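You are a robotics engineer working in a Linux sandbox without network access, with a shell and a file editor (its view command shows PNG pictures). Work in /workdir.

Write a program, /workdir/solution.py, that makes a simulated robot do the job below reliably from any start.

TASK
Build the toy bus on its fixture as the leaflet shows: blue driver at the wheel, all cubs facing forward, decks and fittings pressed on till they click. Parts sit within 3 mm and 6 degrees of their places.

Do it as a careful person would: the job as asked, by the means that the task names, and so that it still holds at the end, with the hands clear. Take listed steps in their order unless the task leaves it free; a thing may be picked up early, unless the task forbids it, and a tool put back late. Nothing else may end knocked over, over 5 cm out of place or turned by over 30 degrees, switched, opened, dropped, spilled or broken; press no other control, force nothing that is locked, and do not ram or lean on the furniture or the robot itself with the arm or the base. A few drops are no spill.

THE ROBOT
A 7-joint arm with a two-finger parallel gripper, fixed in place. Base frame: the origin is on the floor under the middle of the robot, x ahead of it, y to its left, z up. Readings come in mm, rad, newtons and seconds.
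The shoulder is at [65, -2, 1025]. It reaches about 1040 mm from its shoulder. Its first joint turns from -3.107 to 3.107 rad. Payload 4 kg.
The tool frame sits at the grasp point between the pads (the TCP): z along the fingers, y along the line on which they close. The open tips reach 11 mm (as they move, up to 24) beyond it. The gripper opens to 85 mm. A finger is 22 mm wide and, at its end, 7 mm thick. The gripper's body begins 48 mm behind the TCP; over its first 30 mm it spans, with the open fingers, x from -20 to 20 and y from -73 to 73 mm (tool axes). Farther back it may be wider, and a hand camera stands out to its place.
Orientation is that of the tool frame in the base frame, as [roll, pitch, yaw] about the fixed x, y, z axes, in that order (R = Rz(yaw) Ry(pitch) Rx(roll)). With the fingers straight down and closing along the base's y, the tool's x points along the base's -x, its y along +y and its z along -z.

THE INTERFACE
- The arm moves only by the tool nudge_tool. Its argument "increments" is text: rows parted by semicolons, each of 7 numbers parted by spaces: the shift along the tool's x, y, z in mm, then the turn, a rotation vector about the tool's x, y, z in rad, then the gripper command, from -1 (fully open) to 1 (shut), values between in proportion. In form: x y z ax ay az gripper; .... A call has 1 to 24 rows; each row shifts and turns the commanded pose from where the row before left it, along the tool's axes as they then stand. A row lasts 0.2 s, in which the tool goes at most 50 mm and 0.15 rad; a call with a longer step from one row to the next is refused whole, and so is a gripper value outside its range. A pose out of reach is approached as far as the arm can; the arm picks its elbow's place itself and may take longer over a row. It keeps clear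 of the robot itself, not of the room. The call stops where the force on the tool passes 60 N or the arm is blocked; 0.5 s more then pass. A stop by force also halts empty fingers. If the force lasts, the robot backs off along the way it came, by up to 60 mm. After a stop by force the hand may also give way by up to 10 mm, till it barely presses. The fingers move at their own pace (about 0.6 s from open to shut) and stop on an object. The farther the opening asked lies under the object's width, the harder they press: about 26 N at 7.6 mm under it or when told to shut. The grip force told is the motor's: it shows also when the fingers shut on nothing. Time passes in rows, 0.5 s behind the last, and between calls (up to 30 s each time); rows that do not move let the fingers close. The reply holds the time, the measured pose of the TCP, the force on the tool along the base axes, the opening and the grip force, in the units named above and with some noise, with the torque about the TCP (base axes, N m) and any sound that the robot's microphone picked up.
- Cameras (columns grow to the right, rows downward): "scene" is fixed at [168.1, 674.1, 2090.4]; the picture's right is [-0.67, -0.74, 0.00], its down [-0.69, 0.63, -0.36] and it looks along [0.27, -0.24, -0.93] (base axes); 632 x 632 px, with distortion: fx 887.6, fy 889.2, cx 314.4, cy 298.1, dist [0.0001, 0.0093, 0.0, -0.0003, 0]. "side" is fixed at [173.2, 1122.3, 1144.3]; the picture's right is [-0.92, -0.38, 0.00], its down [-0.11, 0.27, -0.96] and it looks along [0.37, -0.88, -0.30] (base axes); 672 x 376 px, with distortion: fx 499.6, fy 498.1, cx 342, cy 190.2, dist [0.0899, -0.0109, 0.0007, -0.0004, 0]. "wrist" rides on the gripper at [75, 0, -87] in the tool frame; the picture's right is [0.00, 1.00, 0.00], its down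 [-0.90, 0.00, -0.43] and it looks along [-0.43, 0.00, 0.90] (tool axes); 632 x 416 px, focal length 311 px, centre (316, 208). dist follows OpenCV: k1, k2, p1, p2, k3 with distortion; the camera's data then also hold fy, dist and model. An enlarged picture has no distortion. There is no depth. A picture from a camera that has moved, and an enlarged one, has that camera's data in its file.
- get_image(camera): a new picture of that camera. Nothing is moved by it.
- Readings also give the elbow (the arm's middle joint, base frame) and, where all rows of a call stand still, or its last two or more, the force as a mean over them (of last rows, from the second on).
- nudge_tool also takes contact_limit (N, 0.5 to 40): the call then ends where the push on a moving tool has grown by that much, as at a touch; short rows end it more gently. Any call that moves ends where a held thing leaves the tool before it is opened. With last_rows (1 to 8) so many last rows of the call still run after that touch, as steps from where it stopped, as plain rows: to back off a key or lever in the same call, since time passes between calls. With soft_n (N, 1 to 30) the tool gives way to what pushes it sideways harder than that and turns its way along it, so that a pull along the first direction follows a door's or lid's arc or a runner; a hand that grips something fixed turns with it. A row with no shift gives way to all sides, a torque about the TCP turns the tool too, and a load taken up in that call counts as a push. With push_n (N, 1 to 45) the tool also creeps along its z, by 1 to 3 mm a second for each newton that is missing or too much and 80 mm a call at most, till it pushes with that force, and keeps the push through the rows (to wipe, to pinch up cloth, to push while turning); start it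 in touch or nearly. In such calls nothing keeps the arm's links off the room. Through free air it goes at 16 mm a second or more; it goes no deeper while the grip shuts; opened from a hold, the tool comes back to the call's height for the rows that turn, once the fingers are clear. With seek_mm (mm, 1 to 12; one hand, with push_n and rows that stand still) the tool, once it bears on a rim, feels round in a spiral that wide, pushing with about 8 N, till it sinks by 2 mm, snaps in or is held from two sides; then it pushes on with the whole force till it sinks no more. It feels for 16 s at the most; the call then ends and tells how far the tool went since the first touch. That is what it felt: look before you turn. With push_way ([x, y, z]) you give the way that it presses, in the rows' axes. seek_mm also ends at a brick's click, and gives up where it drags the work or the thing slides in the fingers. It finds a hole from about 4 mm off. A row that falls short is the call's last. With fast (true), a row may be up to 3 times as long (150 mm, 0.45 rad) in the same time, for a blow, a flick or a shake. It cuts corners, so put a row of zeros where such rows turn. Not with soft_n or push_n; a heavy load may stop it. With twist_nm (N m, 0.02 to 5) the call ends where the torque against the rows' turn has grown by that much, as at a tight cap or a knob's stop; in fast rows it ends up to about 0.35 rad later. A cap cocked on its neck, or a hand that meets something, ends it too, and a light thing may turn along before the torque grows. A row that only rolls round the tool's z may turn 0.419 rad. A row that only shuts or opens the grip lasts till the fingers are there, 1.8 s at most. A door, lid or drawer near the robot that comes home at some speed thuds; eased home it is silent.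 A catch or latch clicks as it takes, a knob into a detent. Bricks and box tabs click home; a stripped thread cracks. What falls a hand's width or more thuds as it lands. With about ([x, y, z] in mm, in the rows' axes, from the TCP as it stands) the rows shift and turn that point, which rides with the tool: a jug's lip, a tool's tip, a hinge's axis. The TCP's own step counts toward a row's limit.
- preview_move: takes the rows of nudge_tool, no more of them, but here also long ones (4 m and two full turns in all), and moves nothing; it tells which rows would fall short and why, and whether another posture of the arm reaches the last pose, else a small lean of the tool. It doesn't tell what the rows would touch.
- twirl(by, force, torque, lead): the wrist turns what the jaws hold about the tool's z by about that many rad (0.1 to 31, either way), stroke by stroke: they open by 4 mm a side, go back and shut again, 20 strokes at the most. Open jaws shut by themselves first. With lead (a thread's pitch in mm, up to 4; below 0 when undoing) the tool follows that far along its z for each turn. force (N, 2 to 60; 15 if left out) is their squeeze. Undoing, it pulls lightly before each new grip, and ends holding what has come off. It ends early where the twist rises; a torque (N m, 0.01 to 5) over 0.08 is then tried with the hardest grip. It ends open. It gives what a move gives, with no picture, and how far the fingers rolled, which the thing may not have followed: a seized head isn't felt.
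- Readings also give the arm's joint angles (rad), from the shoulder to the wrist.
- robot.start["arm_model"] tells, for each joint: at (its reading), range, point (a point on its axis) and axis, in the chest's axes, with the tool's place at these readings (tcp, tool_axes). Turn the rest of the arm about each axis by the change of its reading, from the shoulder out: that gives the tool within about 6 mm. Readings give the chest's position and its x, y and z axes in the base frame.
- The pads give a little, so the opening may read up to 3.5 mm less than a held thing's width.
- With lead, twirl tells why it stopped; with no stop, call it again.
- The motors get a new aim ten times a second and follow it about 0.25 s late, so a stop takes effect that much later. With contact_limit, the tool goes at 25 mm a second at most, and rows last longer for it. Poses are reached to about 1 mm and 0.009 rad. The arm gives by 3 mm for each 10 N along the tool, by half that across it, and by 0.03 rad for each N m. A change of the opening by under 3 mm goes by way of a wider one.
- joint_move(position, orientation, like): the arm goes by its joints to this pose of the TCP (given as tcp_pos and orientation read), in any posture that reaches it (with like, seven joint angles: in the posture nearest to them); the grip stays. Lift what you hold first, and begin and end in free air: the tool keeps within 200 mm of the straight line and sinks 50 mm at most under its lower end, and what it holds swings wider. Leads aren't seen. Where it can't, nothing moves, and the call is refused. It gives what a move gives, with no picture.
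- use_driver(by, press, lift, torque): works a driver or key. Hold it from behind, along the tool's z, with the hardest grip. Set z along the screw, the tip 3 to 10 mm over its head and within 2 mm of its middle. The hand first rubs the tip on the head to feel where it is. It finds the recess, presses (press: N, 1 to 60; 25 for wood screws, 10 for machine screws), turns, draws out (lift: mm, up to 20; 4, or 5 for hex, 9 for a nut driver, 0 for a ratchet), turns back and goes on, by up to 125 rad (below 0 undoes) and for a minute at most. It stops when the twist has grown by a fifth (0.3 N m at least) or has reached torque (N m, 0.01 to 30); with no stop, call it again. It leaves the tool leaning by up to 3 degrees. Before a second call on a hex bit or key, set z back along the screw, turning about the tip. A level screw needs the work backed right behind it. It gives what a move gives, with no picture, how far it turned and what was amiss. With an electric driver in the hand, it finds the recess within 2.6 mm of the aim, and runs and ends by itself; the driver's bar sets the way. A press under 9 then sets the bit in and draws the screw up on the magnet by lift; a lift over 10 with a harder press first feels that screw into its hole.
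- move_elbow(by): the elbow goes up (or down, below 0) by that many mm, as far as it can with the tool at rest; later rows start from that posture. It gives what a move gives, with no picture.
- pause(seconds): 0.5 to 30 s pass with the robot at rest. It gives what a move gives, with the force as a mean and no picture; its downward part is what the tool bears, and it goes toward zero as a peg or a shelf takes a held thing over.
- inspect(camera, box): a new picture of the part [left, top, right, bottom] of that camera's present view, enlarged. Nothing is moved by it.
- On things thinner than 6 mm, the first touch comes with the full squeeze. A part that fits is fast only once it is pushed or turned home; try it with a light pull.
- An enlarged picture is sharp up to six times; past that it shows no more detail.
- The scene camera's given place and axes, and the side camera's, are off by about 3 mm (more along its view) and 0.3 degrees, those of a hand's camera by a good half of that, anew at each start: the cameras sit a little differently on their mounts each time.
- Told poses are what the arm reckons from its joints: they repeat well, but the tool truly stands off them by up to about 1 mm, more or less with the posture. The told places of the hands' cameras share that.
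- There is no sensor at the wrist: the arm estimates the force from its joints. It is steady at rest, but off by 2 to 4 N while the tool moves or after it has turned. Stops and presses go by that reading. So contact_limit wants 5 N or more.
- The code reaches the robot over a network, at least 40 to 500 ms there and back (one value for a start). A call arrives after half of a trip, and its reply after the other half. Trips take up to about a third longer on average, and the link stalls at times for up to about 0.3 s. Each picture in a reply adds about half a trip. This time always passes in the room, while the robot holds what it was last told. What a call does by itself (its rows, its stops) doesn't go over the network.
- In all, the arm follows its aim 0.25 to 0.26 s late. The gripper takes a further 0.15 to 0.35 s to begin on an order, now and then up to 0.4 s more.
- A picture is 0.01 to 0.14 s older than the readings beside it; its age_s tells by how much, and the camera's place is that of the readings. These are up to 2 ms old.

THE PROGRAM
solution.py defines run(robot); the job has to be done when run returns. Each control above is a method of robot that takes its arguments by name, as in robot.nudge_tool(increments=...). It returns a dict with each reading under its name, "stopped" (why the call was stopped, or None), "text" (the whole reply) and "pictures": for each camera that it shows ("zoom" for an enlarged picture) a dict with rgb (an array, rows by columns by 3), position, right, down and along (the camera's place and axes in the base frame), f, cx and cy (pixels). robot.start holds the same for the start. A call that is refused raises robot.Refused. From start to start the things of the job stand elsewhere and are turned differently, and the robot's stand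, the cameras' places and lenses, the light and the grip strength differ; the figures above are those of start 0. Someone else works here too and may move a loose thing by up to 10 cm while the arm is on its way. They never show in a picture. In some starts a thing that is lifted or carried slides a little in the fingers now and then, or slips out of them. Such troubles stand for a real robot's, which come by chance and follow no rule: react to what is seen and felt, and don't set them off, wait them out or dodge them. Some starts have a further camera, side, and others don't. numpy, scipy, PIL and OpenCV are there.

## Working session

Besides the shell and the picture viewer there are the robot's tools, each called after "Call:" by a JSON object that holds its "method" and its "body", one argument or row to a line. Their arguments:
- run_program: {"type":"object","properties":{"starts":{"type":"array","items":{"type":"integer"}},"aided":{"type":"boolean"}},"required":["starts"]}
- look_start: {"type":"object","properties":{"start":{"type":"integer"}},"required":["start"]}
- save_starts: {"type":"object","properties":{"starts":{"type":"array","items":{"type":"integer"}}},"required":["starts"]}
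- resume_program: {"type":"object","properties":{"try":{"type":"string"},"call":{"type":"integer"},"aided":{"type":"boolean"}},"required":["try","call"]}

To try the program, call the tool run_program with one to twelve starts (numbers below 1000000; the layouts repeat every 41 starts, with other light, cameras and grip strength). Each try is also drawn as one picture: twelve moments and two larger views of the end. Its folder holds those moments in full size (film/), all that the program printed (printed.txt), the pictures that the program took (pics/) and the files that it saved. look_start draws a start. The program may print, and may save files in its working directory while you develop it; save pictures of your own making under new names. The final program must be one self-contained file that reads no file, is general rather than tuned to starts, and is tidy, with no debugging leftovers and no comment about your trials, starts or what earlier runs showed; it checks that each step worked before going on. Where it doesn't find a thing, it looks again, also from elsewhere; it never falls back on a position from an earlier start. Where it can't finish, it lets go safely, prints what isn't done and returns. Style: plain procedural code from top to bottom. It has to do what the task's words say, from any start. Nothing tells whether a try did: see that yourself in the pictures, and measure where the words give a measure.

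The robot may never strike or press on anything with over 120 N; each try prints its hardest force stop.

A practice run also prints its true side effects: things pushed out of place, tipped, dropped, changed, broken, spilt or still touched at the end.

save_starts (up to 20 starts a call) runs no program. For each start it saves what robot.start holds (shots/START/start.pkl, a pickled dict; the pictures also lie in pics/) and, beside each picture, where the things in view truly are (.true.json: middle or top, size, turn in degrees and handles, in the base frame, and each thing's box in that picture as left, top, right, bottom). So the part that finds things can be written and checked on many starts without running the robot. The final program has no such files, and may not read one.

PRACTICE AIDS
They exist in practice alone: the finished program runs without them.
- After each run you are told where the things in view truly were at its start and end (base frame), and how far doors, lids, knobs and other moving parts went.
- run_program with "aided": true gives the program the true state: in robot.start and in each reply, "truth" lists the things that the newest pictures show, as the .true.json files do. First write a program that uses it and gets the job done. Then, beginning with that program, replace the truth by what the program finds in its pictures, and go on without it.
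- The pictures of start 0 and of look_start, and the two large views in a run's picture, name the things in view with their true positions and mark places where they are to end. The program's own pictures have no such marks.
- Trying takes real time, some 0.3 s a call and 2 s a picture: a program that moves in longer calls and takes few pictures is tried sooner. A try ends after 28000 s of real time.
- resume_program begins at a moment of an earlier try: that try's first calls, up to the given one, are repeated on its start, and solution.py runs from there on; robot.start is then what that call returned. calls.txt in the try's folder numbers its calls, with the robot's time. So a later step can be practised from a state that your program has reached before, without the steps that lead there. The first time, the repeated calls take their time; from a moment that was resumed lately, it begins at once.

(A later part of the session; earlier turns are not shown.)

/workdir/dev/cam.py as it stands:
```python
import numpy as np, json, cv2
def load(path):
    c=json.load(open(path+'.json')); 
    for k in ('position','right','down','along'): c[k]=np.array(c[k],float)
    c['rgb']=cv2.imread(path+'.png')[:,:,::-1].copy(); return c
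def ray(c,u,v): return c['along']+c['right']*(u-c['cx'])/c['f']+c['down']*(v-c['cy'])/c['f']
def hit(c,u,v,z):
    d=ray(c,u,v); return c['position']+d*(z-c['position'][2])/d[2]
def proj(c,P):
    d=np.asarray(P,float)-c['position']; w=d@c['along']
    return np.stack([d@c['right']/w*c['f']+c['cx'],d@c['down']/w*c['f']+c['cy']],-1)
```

View /workdir/dev/m1.png

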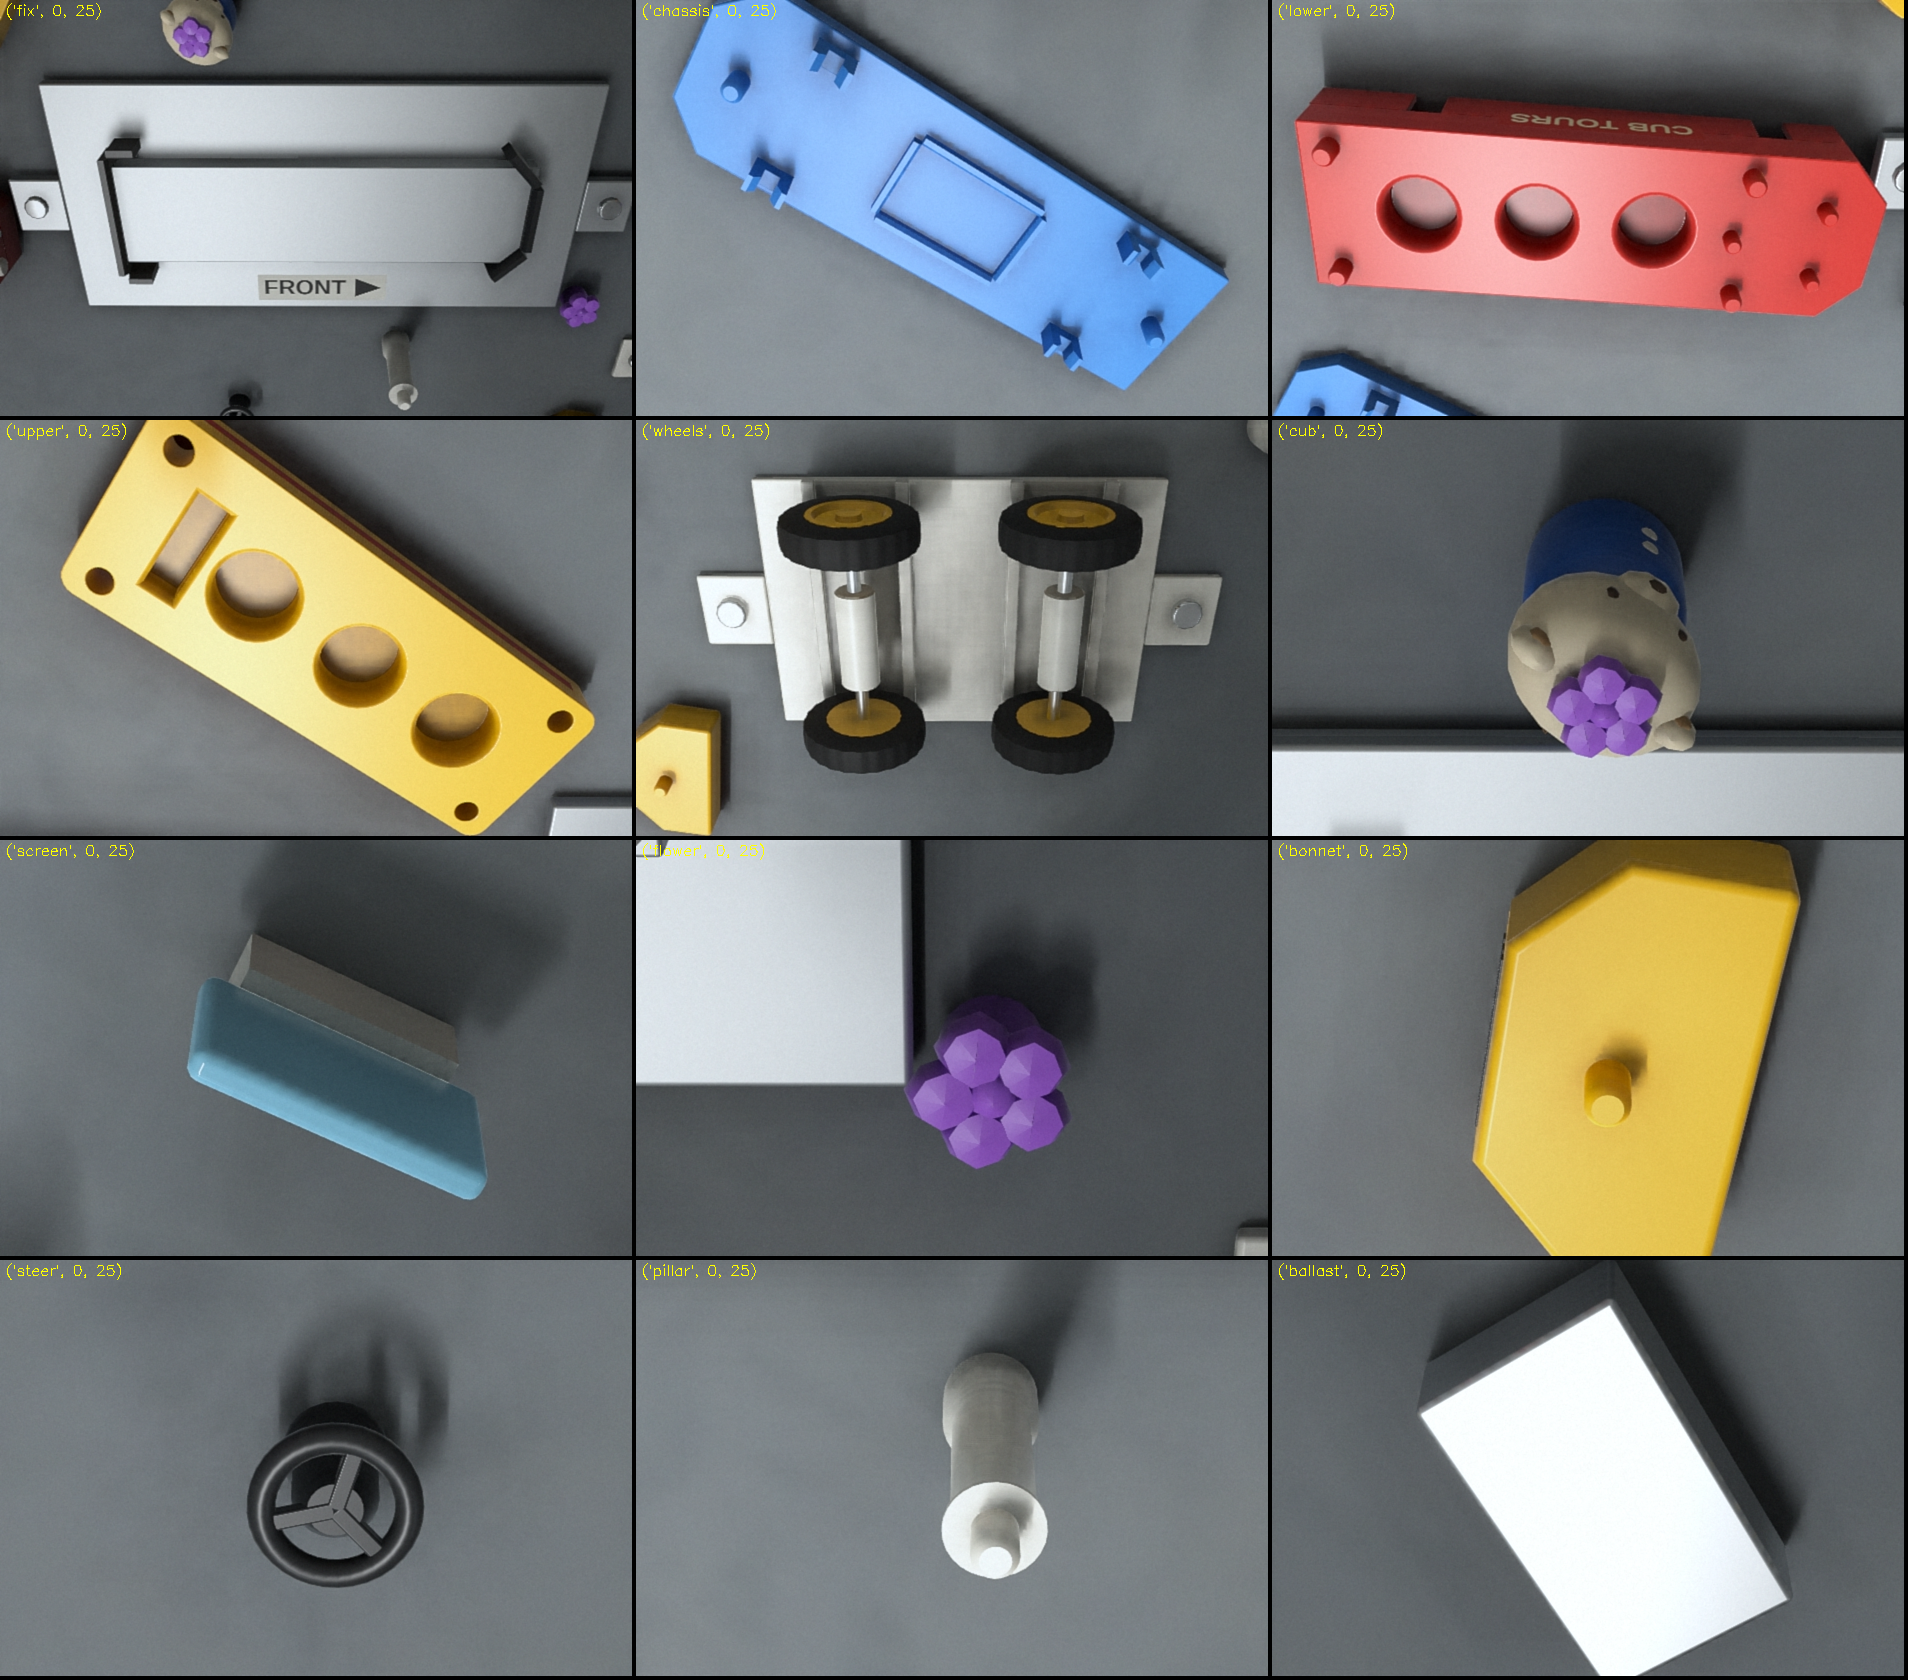

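```bash
cd /workdir; cat > dev/sheet.py <<'E'
import numpy as np, cv2
def sheet(items,out,cols=3,scale=1):
    ims=[cv2.resize(im[:,:,::-1].copy(),None,fx=scale,fy=scale,interpolation=cv2.INTER_AREA if scale<1 else cv2.INTER_CUBIC) for _,im in items]
    H=max(i.shape[0] for i in ims)+2; W=max(i.shape[1] for i in ims)+2
    rows=(len(ims)+cols-1)//cols
    M=np.zeros((rows*H,cols*W,3),np.uint8)
    for i,((k,_),im) in enumerate(zip(items,ims)):
        cv2.putText(im,str(k),(5,15),0,0.5,(0,255,255))
        M[i//cols*H:i//cols*H+im.shape[0],i%cols*W:i%cols*W+im.shape[1]]=im
    cv2.imwrite(out,M)
E
python3 - <<'E'
import pickle,sys; sys.path.insert(0,'dev')
from sheet import *
G=pickle.load(open('dev/geo10.pkl','rb'))
it=[]
for n in ['fix','chassis','lower','upper','wheels','cub','screen','flower','bonnet','steer','pillar','ballast']:
    ks=[k for k in G if k[0]==n and k[2]>=50]; print(ks)
    k=ks[{'fix':1,'wheels':0,'lower':-1}.get(n,0)]
    it.append((k,G[k]['rgb']))
sheet(it,'dev/m1.png')
E
```

```text
[('fix', 140, 50), ('fix', 90, 55), ('fix', -45, 50), ('fix', -90, 55)]
[('chassis', 140, 50), ('chassis', -45, 50), ('chassis', -90, 55)]
[('lower', 140, 50), ('lower', -45, 50), ('lower', -90, 55)]
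[('upper', 140, 50), ('upper', -45, 50), ('upper', -90, 55)]
[('wheels', 90, 55), ('wheels', 45, 50), ('wheels', -45, 50), ('wheels', -90, 55)]
[('cub', 140, 50), ('cub', 90, 55), ('cub', -45, 50), ('cub', -90, 55)]
[('screen', 140, 50), ('screen', 90, 55), ('screen', 45, 50), ('screen', -45, 50), ('screen', -90, 55)]
[('flower', 90, 55), ('flower', 45, 50), ('flower', -45, 50), ('flower', -90, 55)]
[('bonnet', 90, 55), ('bonnet', 45, 50), ('bonnet', -45, 50), ('bonnet', -90, 55)]
[('steer', 140, 50), ('steer', 90, 55), ('steer', 45, 50), ('steer', -45, 50)]
[('pillar', 140, 50), ('pillar', 90, 55), ('pillar', 45, 50), ('pillar', -45, 50), ('pillar', -90, 55)]
[('ballast', 140, 50), ('ballast', 90, 55), ('ballast', 45, 50), ('ballast', -45, 50)]
```

View /workdir/dev/m1.png

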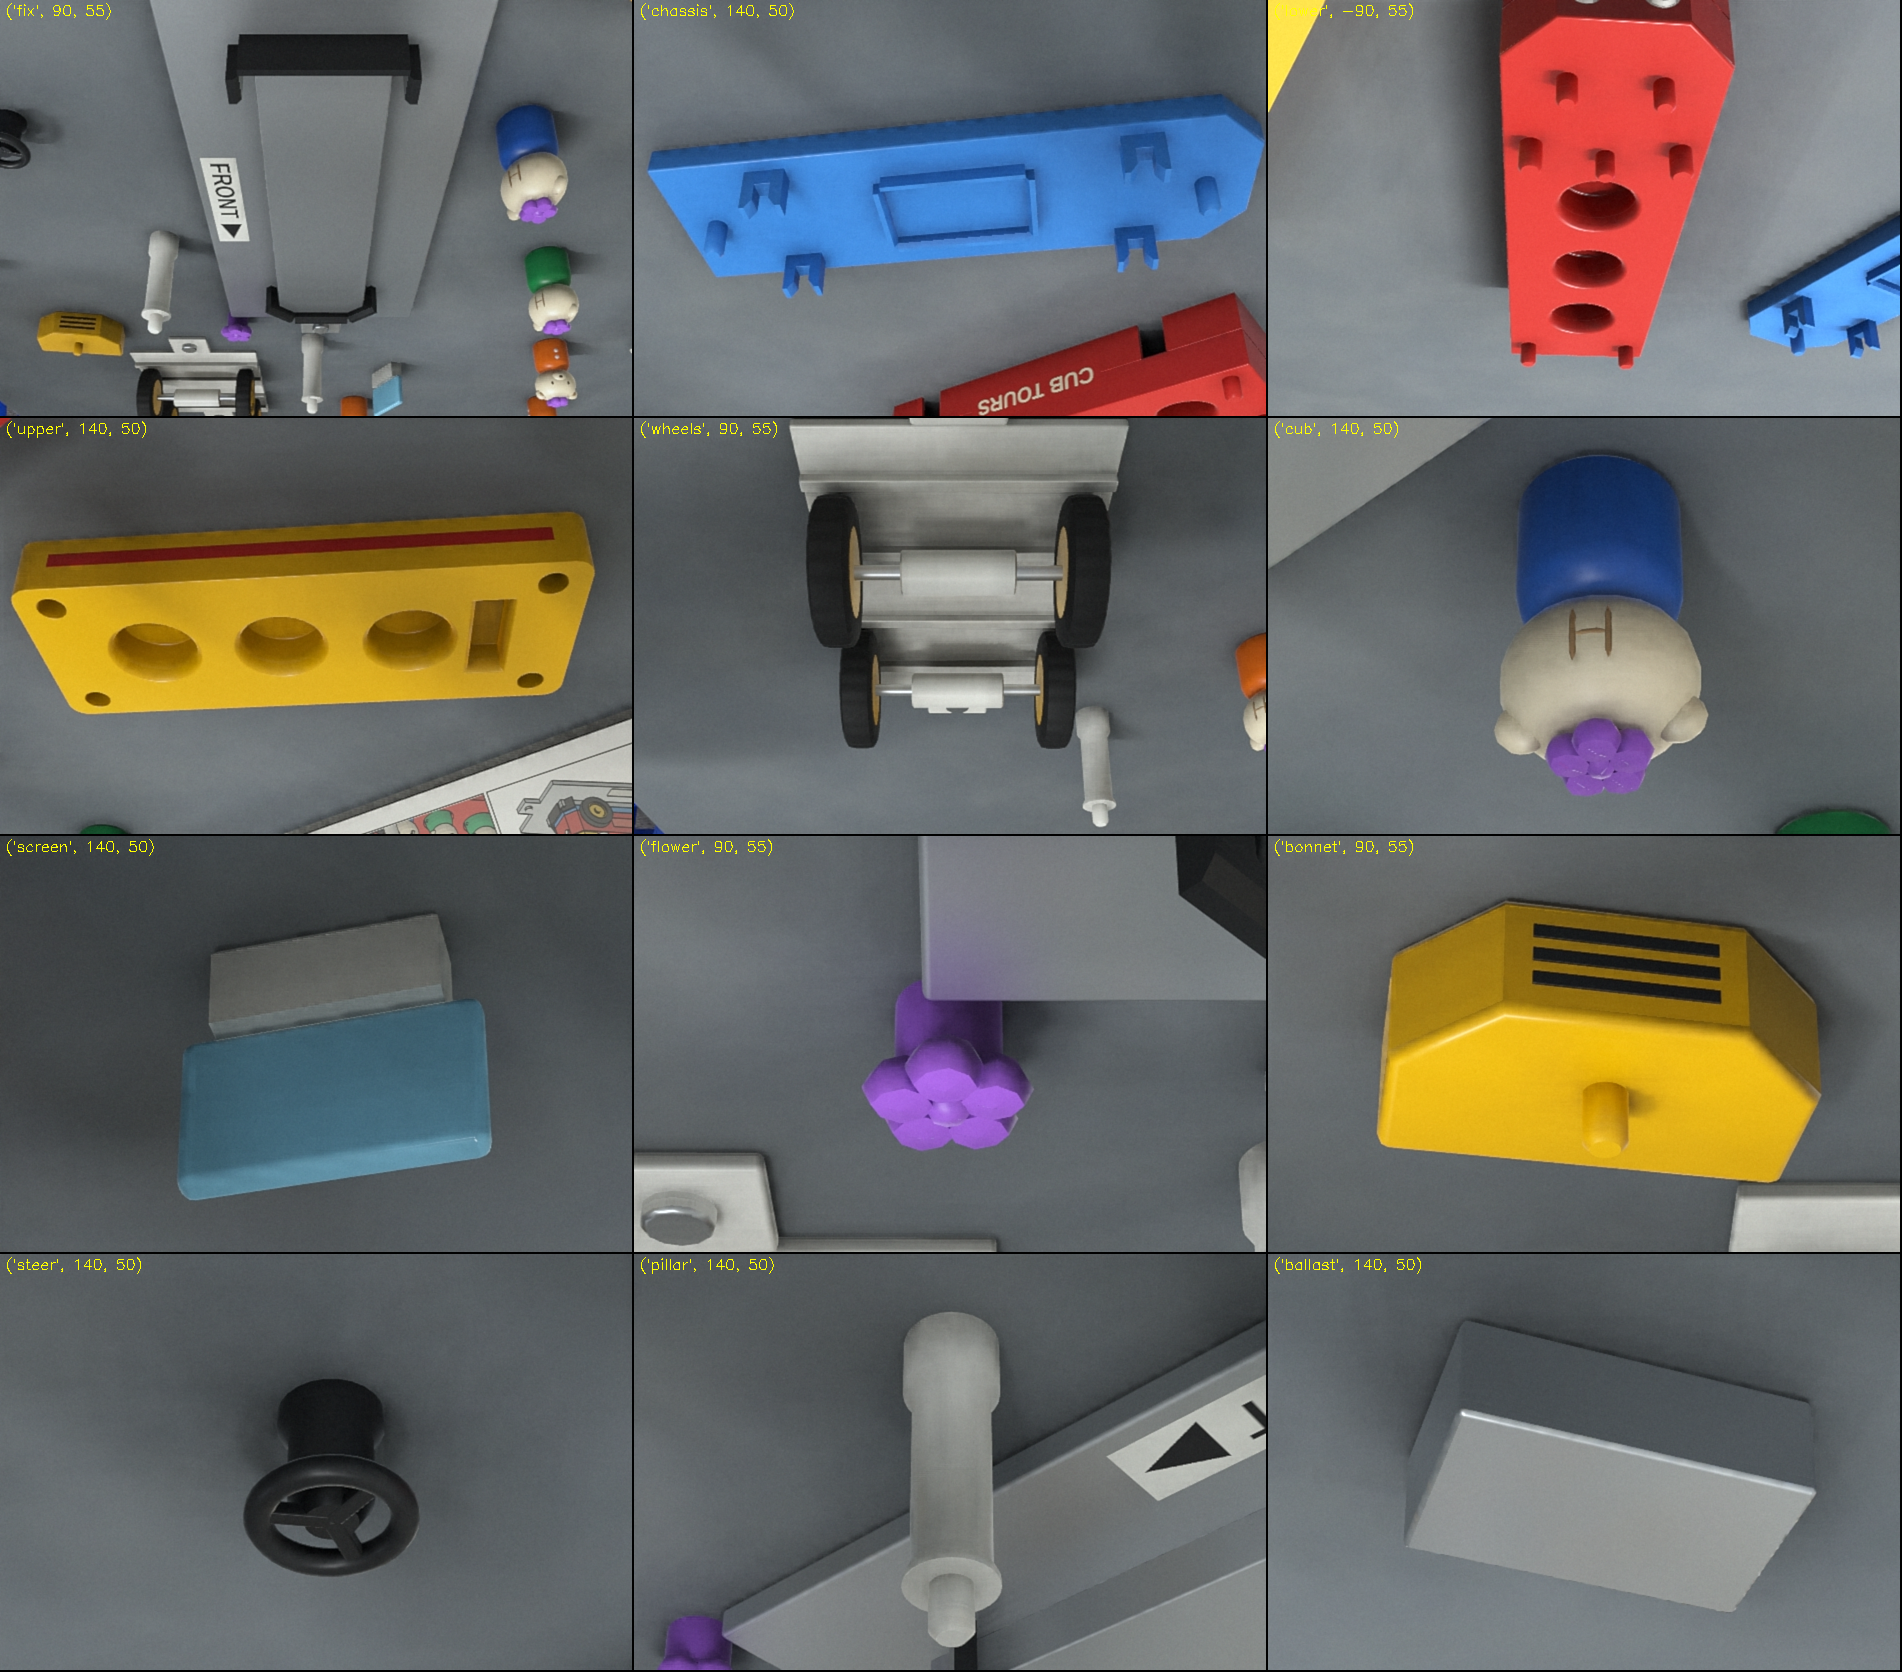

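```bash
cd /workdir; cat > dev/rect.py <<'E'
import numpy as np, cv2
from cam import proj
def rect(c,ctr,yaw,z,hx,hy,s,grid=10):
    xs=np.arange(-hx,hx,1/s); ys=np.arange(hy,-hy,-1/s); X,Y=np.meshgrid(xs,ys)
    a=np.radians(yaw); P=np.stack([ctr[0]+X*np.cos(a)-Y*np.sin(a),ctr[1]+X*np.sin(a)+Y*np.cos(a),np.full_like(X,z)],-1)
    uv=proj(c,P).astype(np.float32); im=cv2.remap(c['rgb'],uv[...,0],uv[...,1],cv2.INTER_CUBIC)
    o=im.copy()
    for x in range(-(int(hx)//grid)*grid,int(hx),grid):
        u=int((x+hx)*s); cv2.line(o,(u,0),(u,o.shape[0]),(0,255,0),1); cv2.putText(im,str(x),(u+1,im.shape[0]-4),0,0.35,(0,255,0)); cv2.putText(o,str(x),(u+1,im.shape[0]-4),0,0.35,(0,255,0))
    for y in range(-(int(hy)//grid)*grid,int(hy),grid):
        v=int((hy-y)*s); cv2.line(o,(0,v),(o.shape[1],v),(0,255,0),1); cv2.putText(im,str(y),(1,v-1),0,0.35,(0,255,0));cv2.putText(o,str(y),(1,v-1),0,0.35,(0,255,0))
    return cv2.addWeighted(im,0.7,o,0.3,0)
E
python3 - <<'E'
import pickle,sys; sys.path.insert(0,'dev')
from sheet import *; from rect import *
G=pickle.load(open('dev/geo10.pkl','rb'))
it=[]
for n,ctr,yaw,z in [('fix',(450,190),-90,758),('chassis',(316,460),57,748),('lower',(443,413),-94,770),('upper',(562,372),55,754)]:
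    for k in [(n,0,0),(n,150,15)]:
        it.append((k,rect(G[k],ctr,yaw,z,118 if n=='fix' else 95,55 if n=='fix' else 40,4 if n=='fix' else 5)))
sheet(it,'dev/m1.png',2)
E
```

```text
(no output)
```

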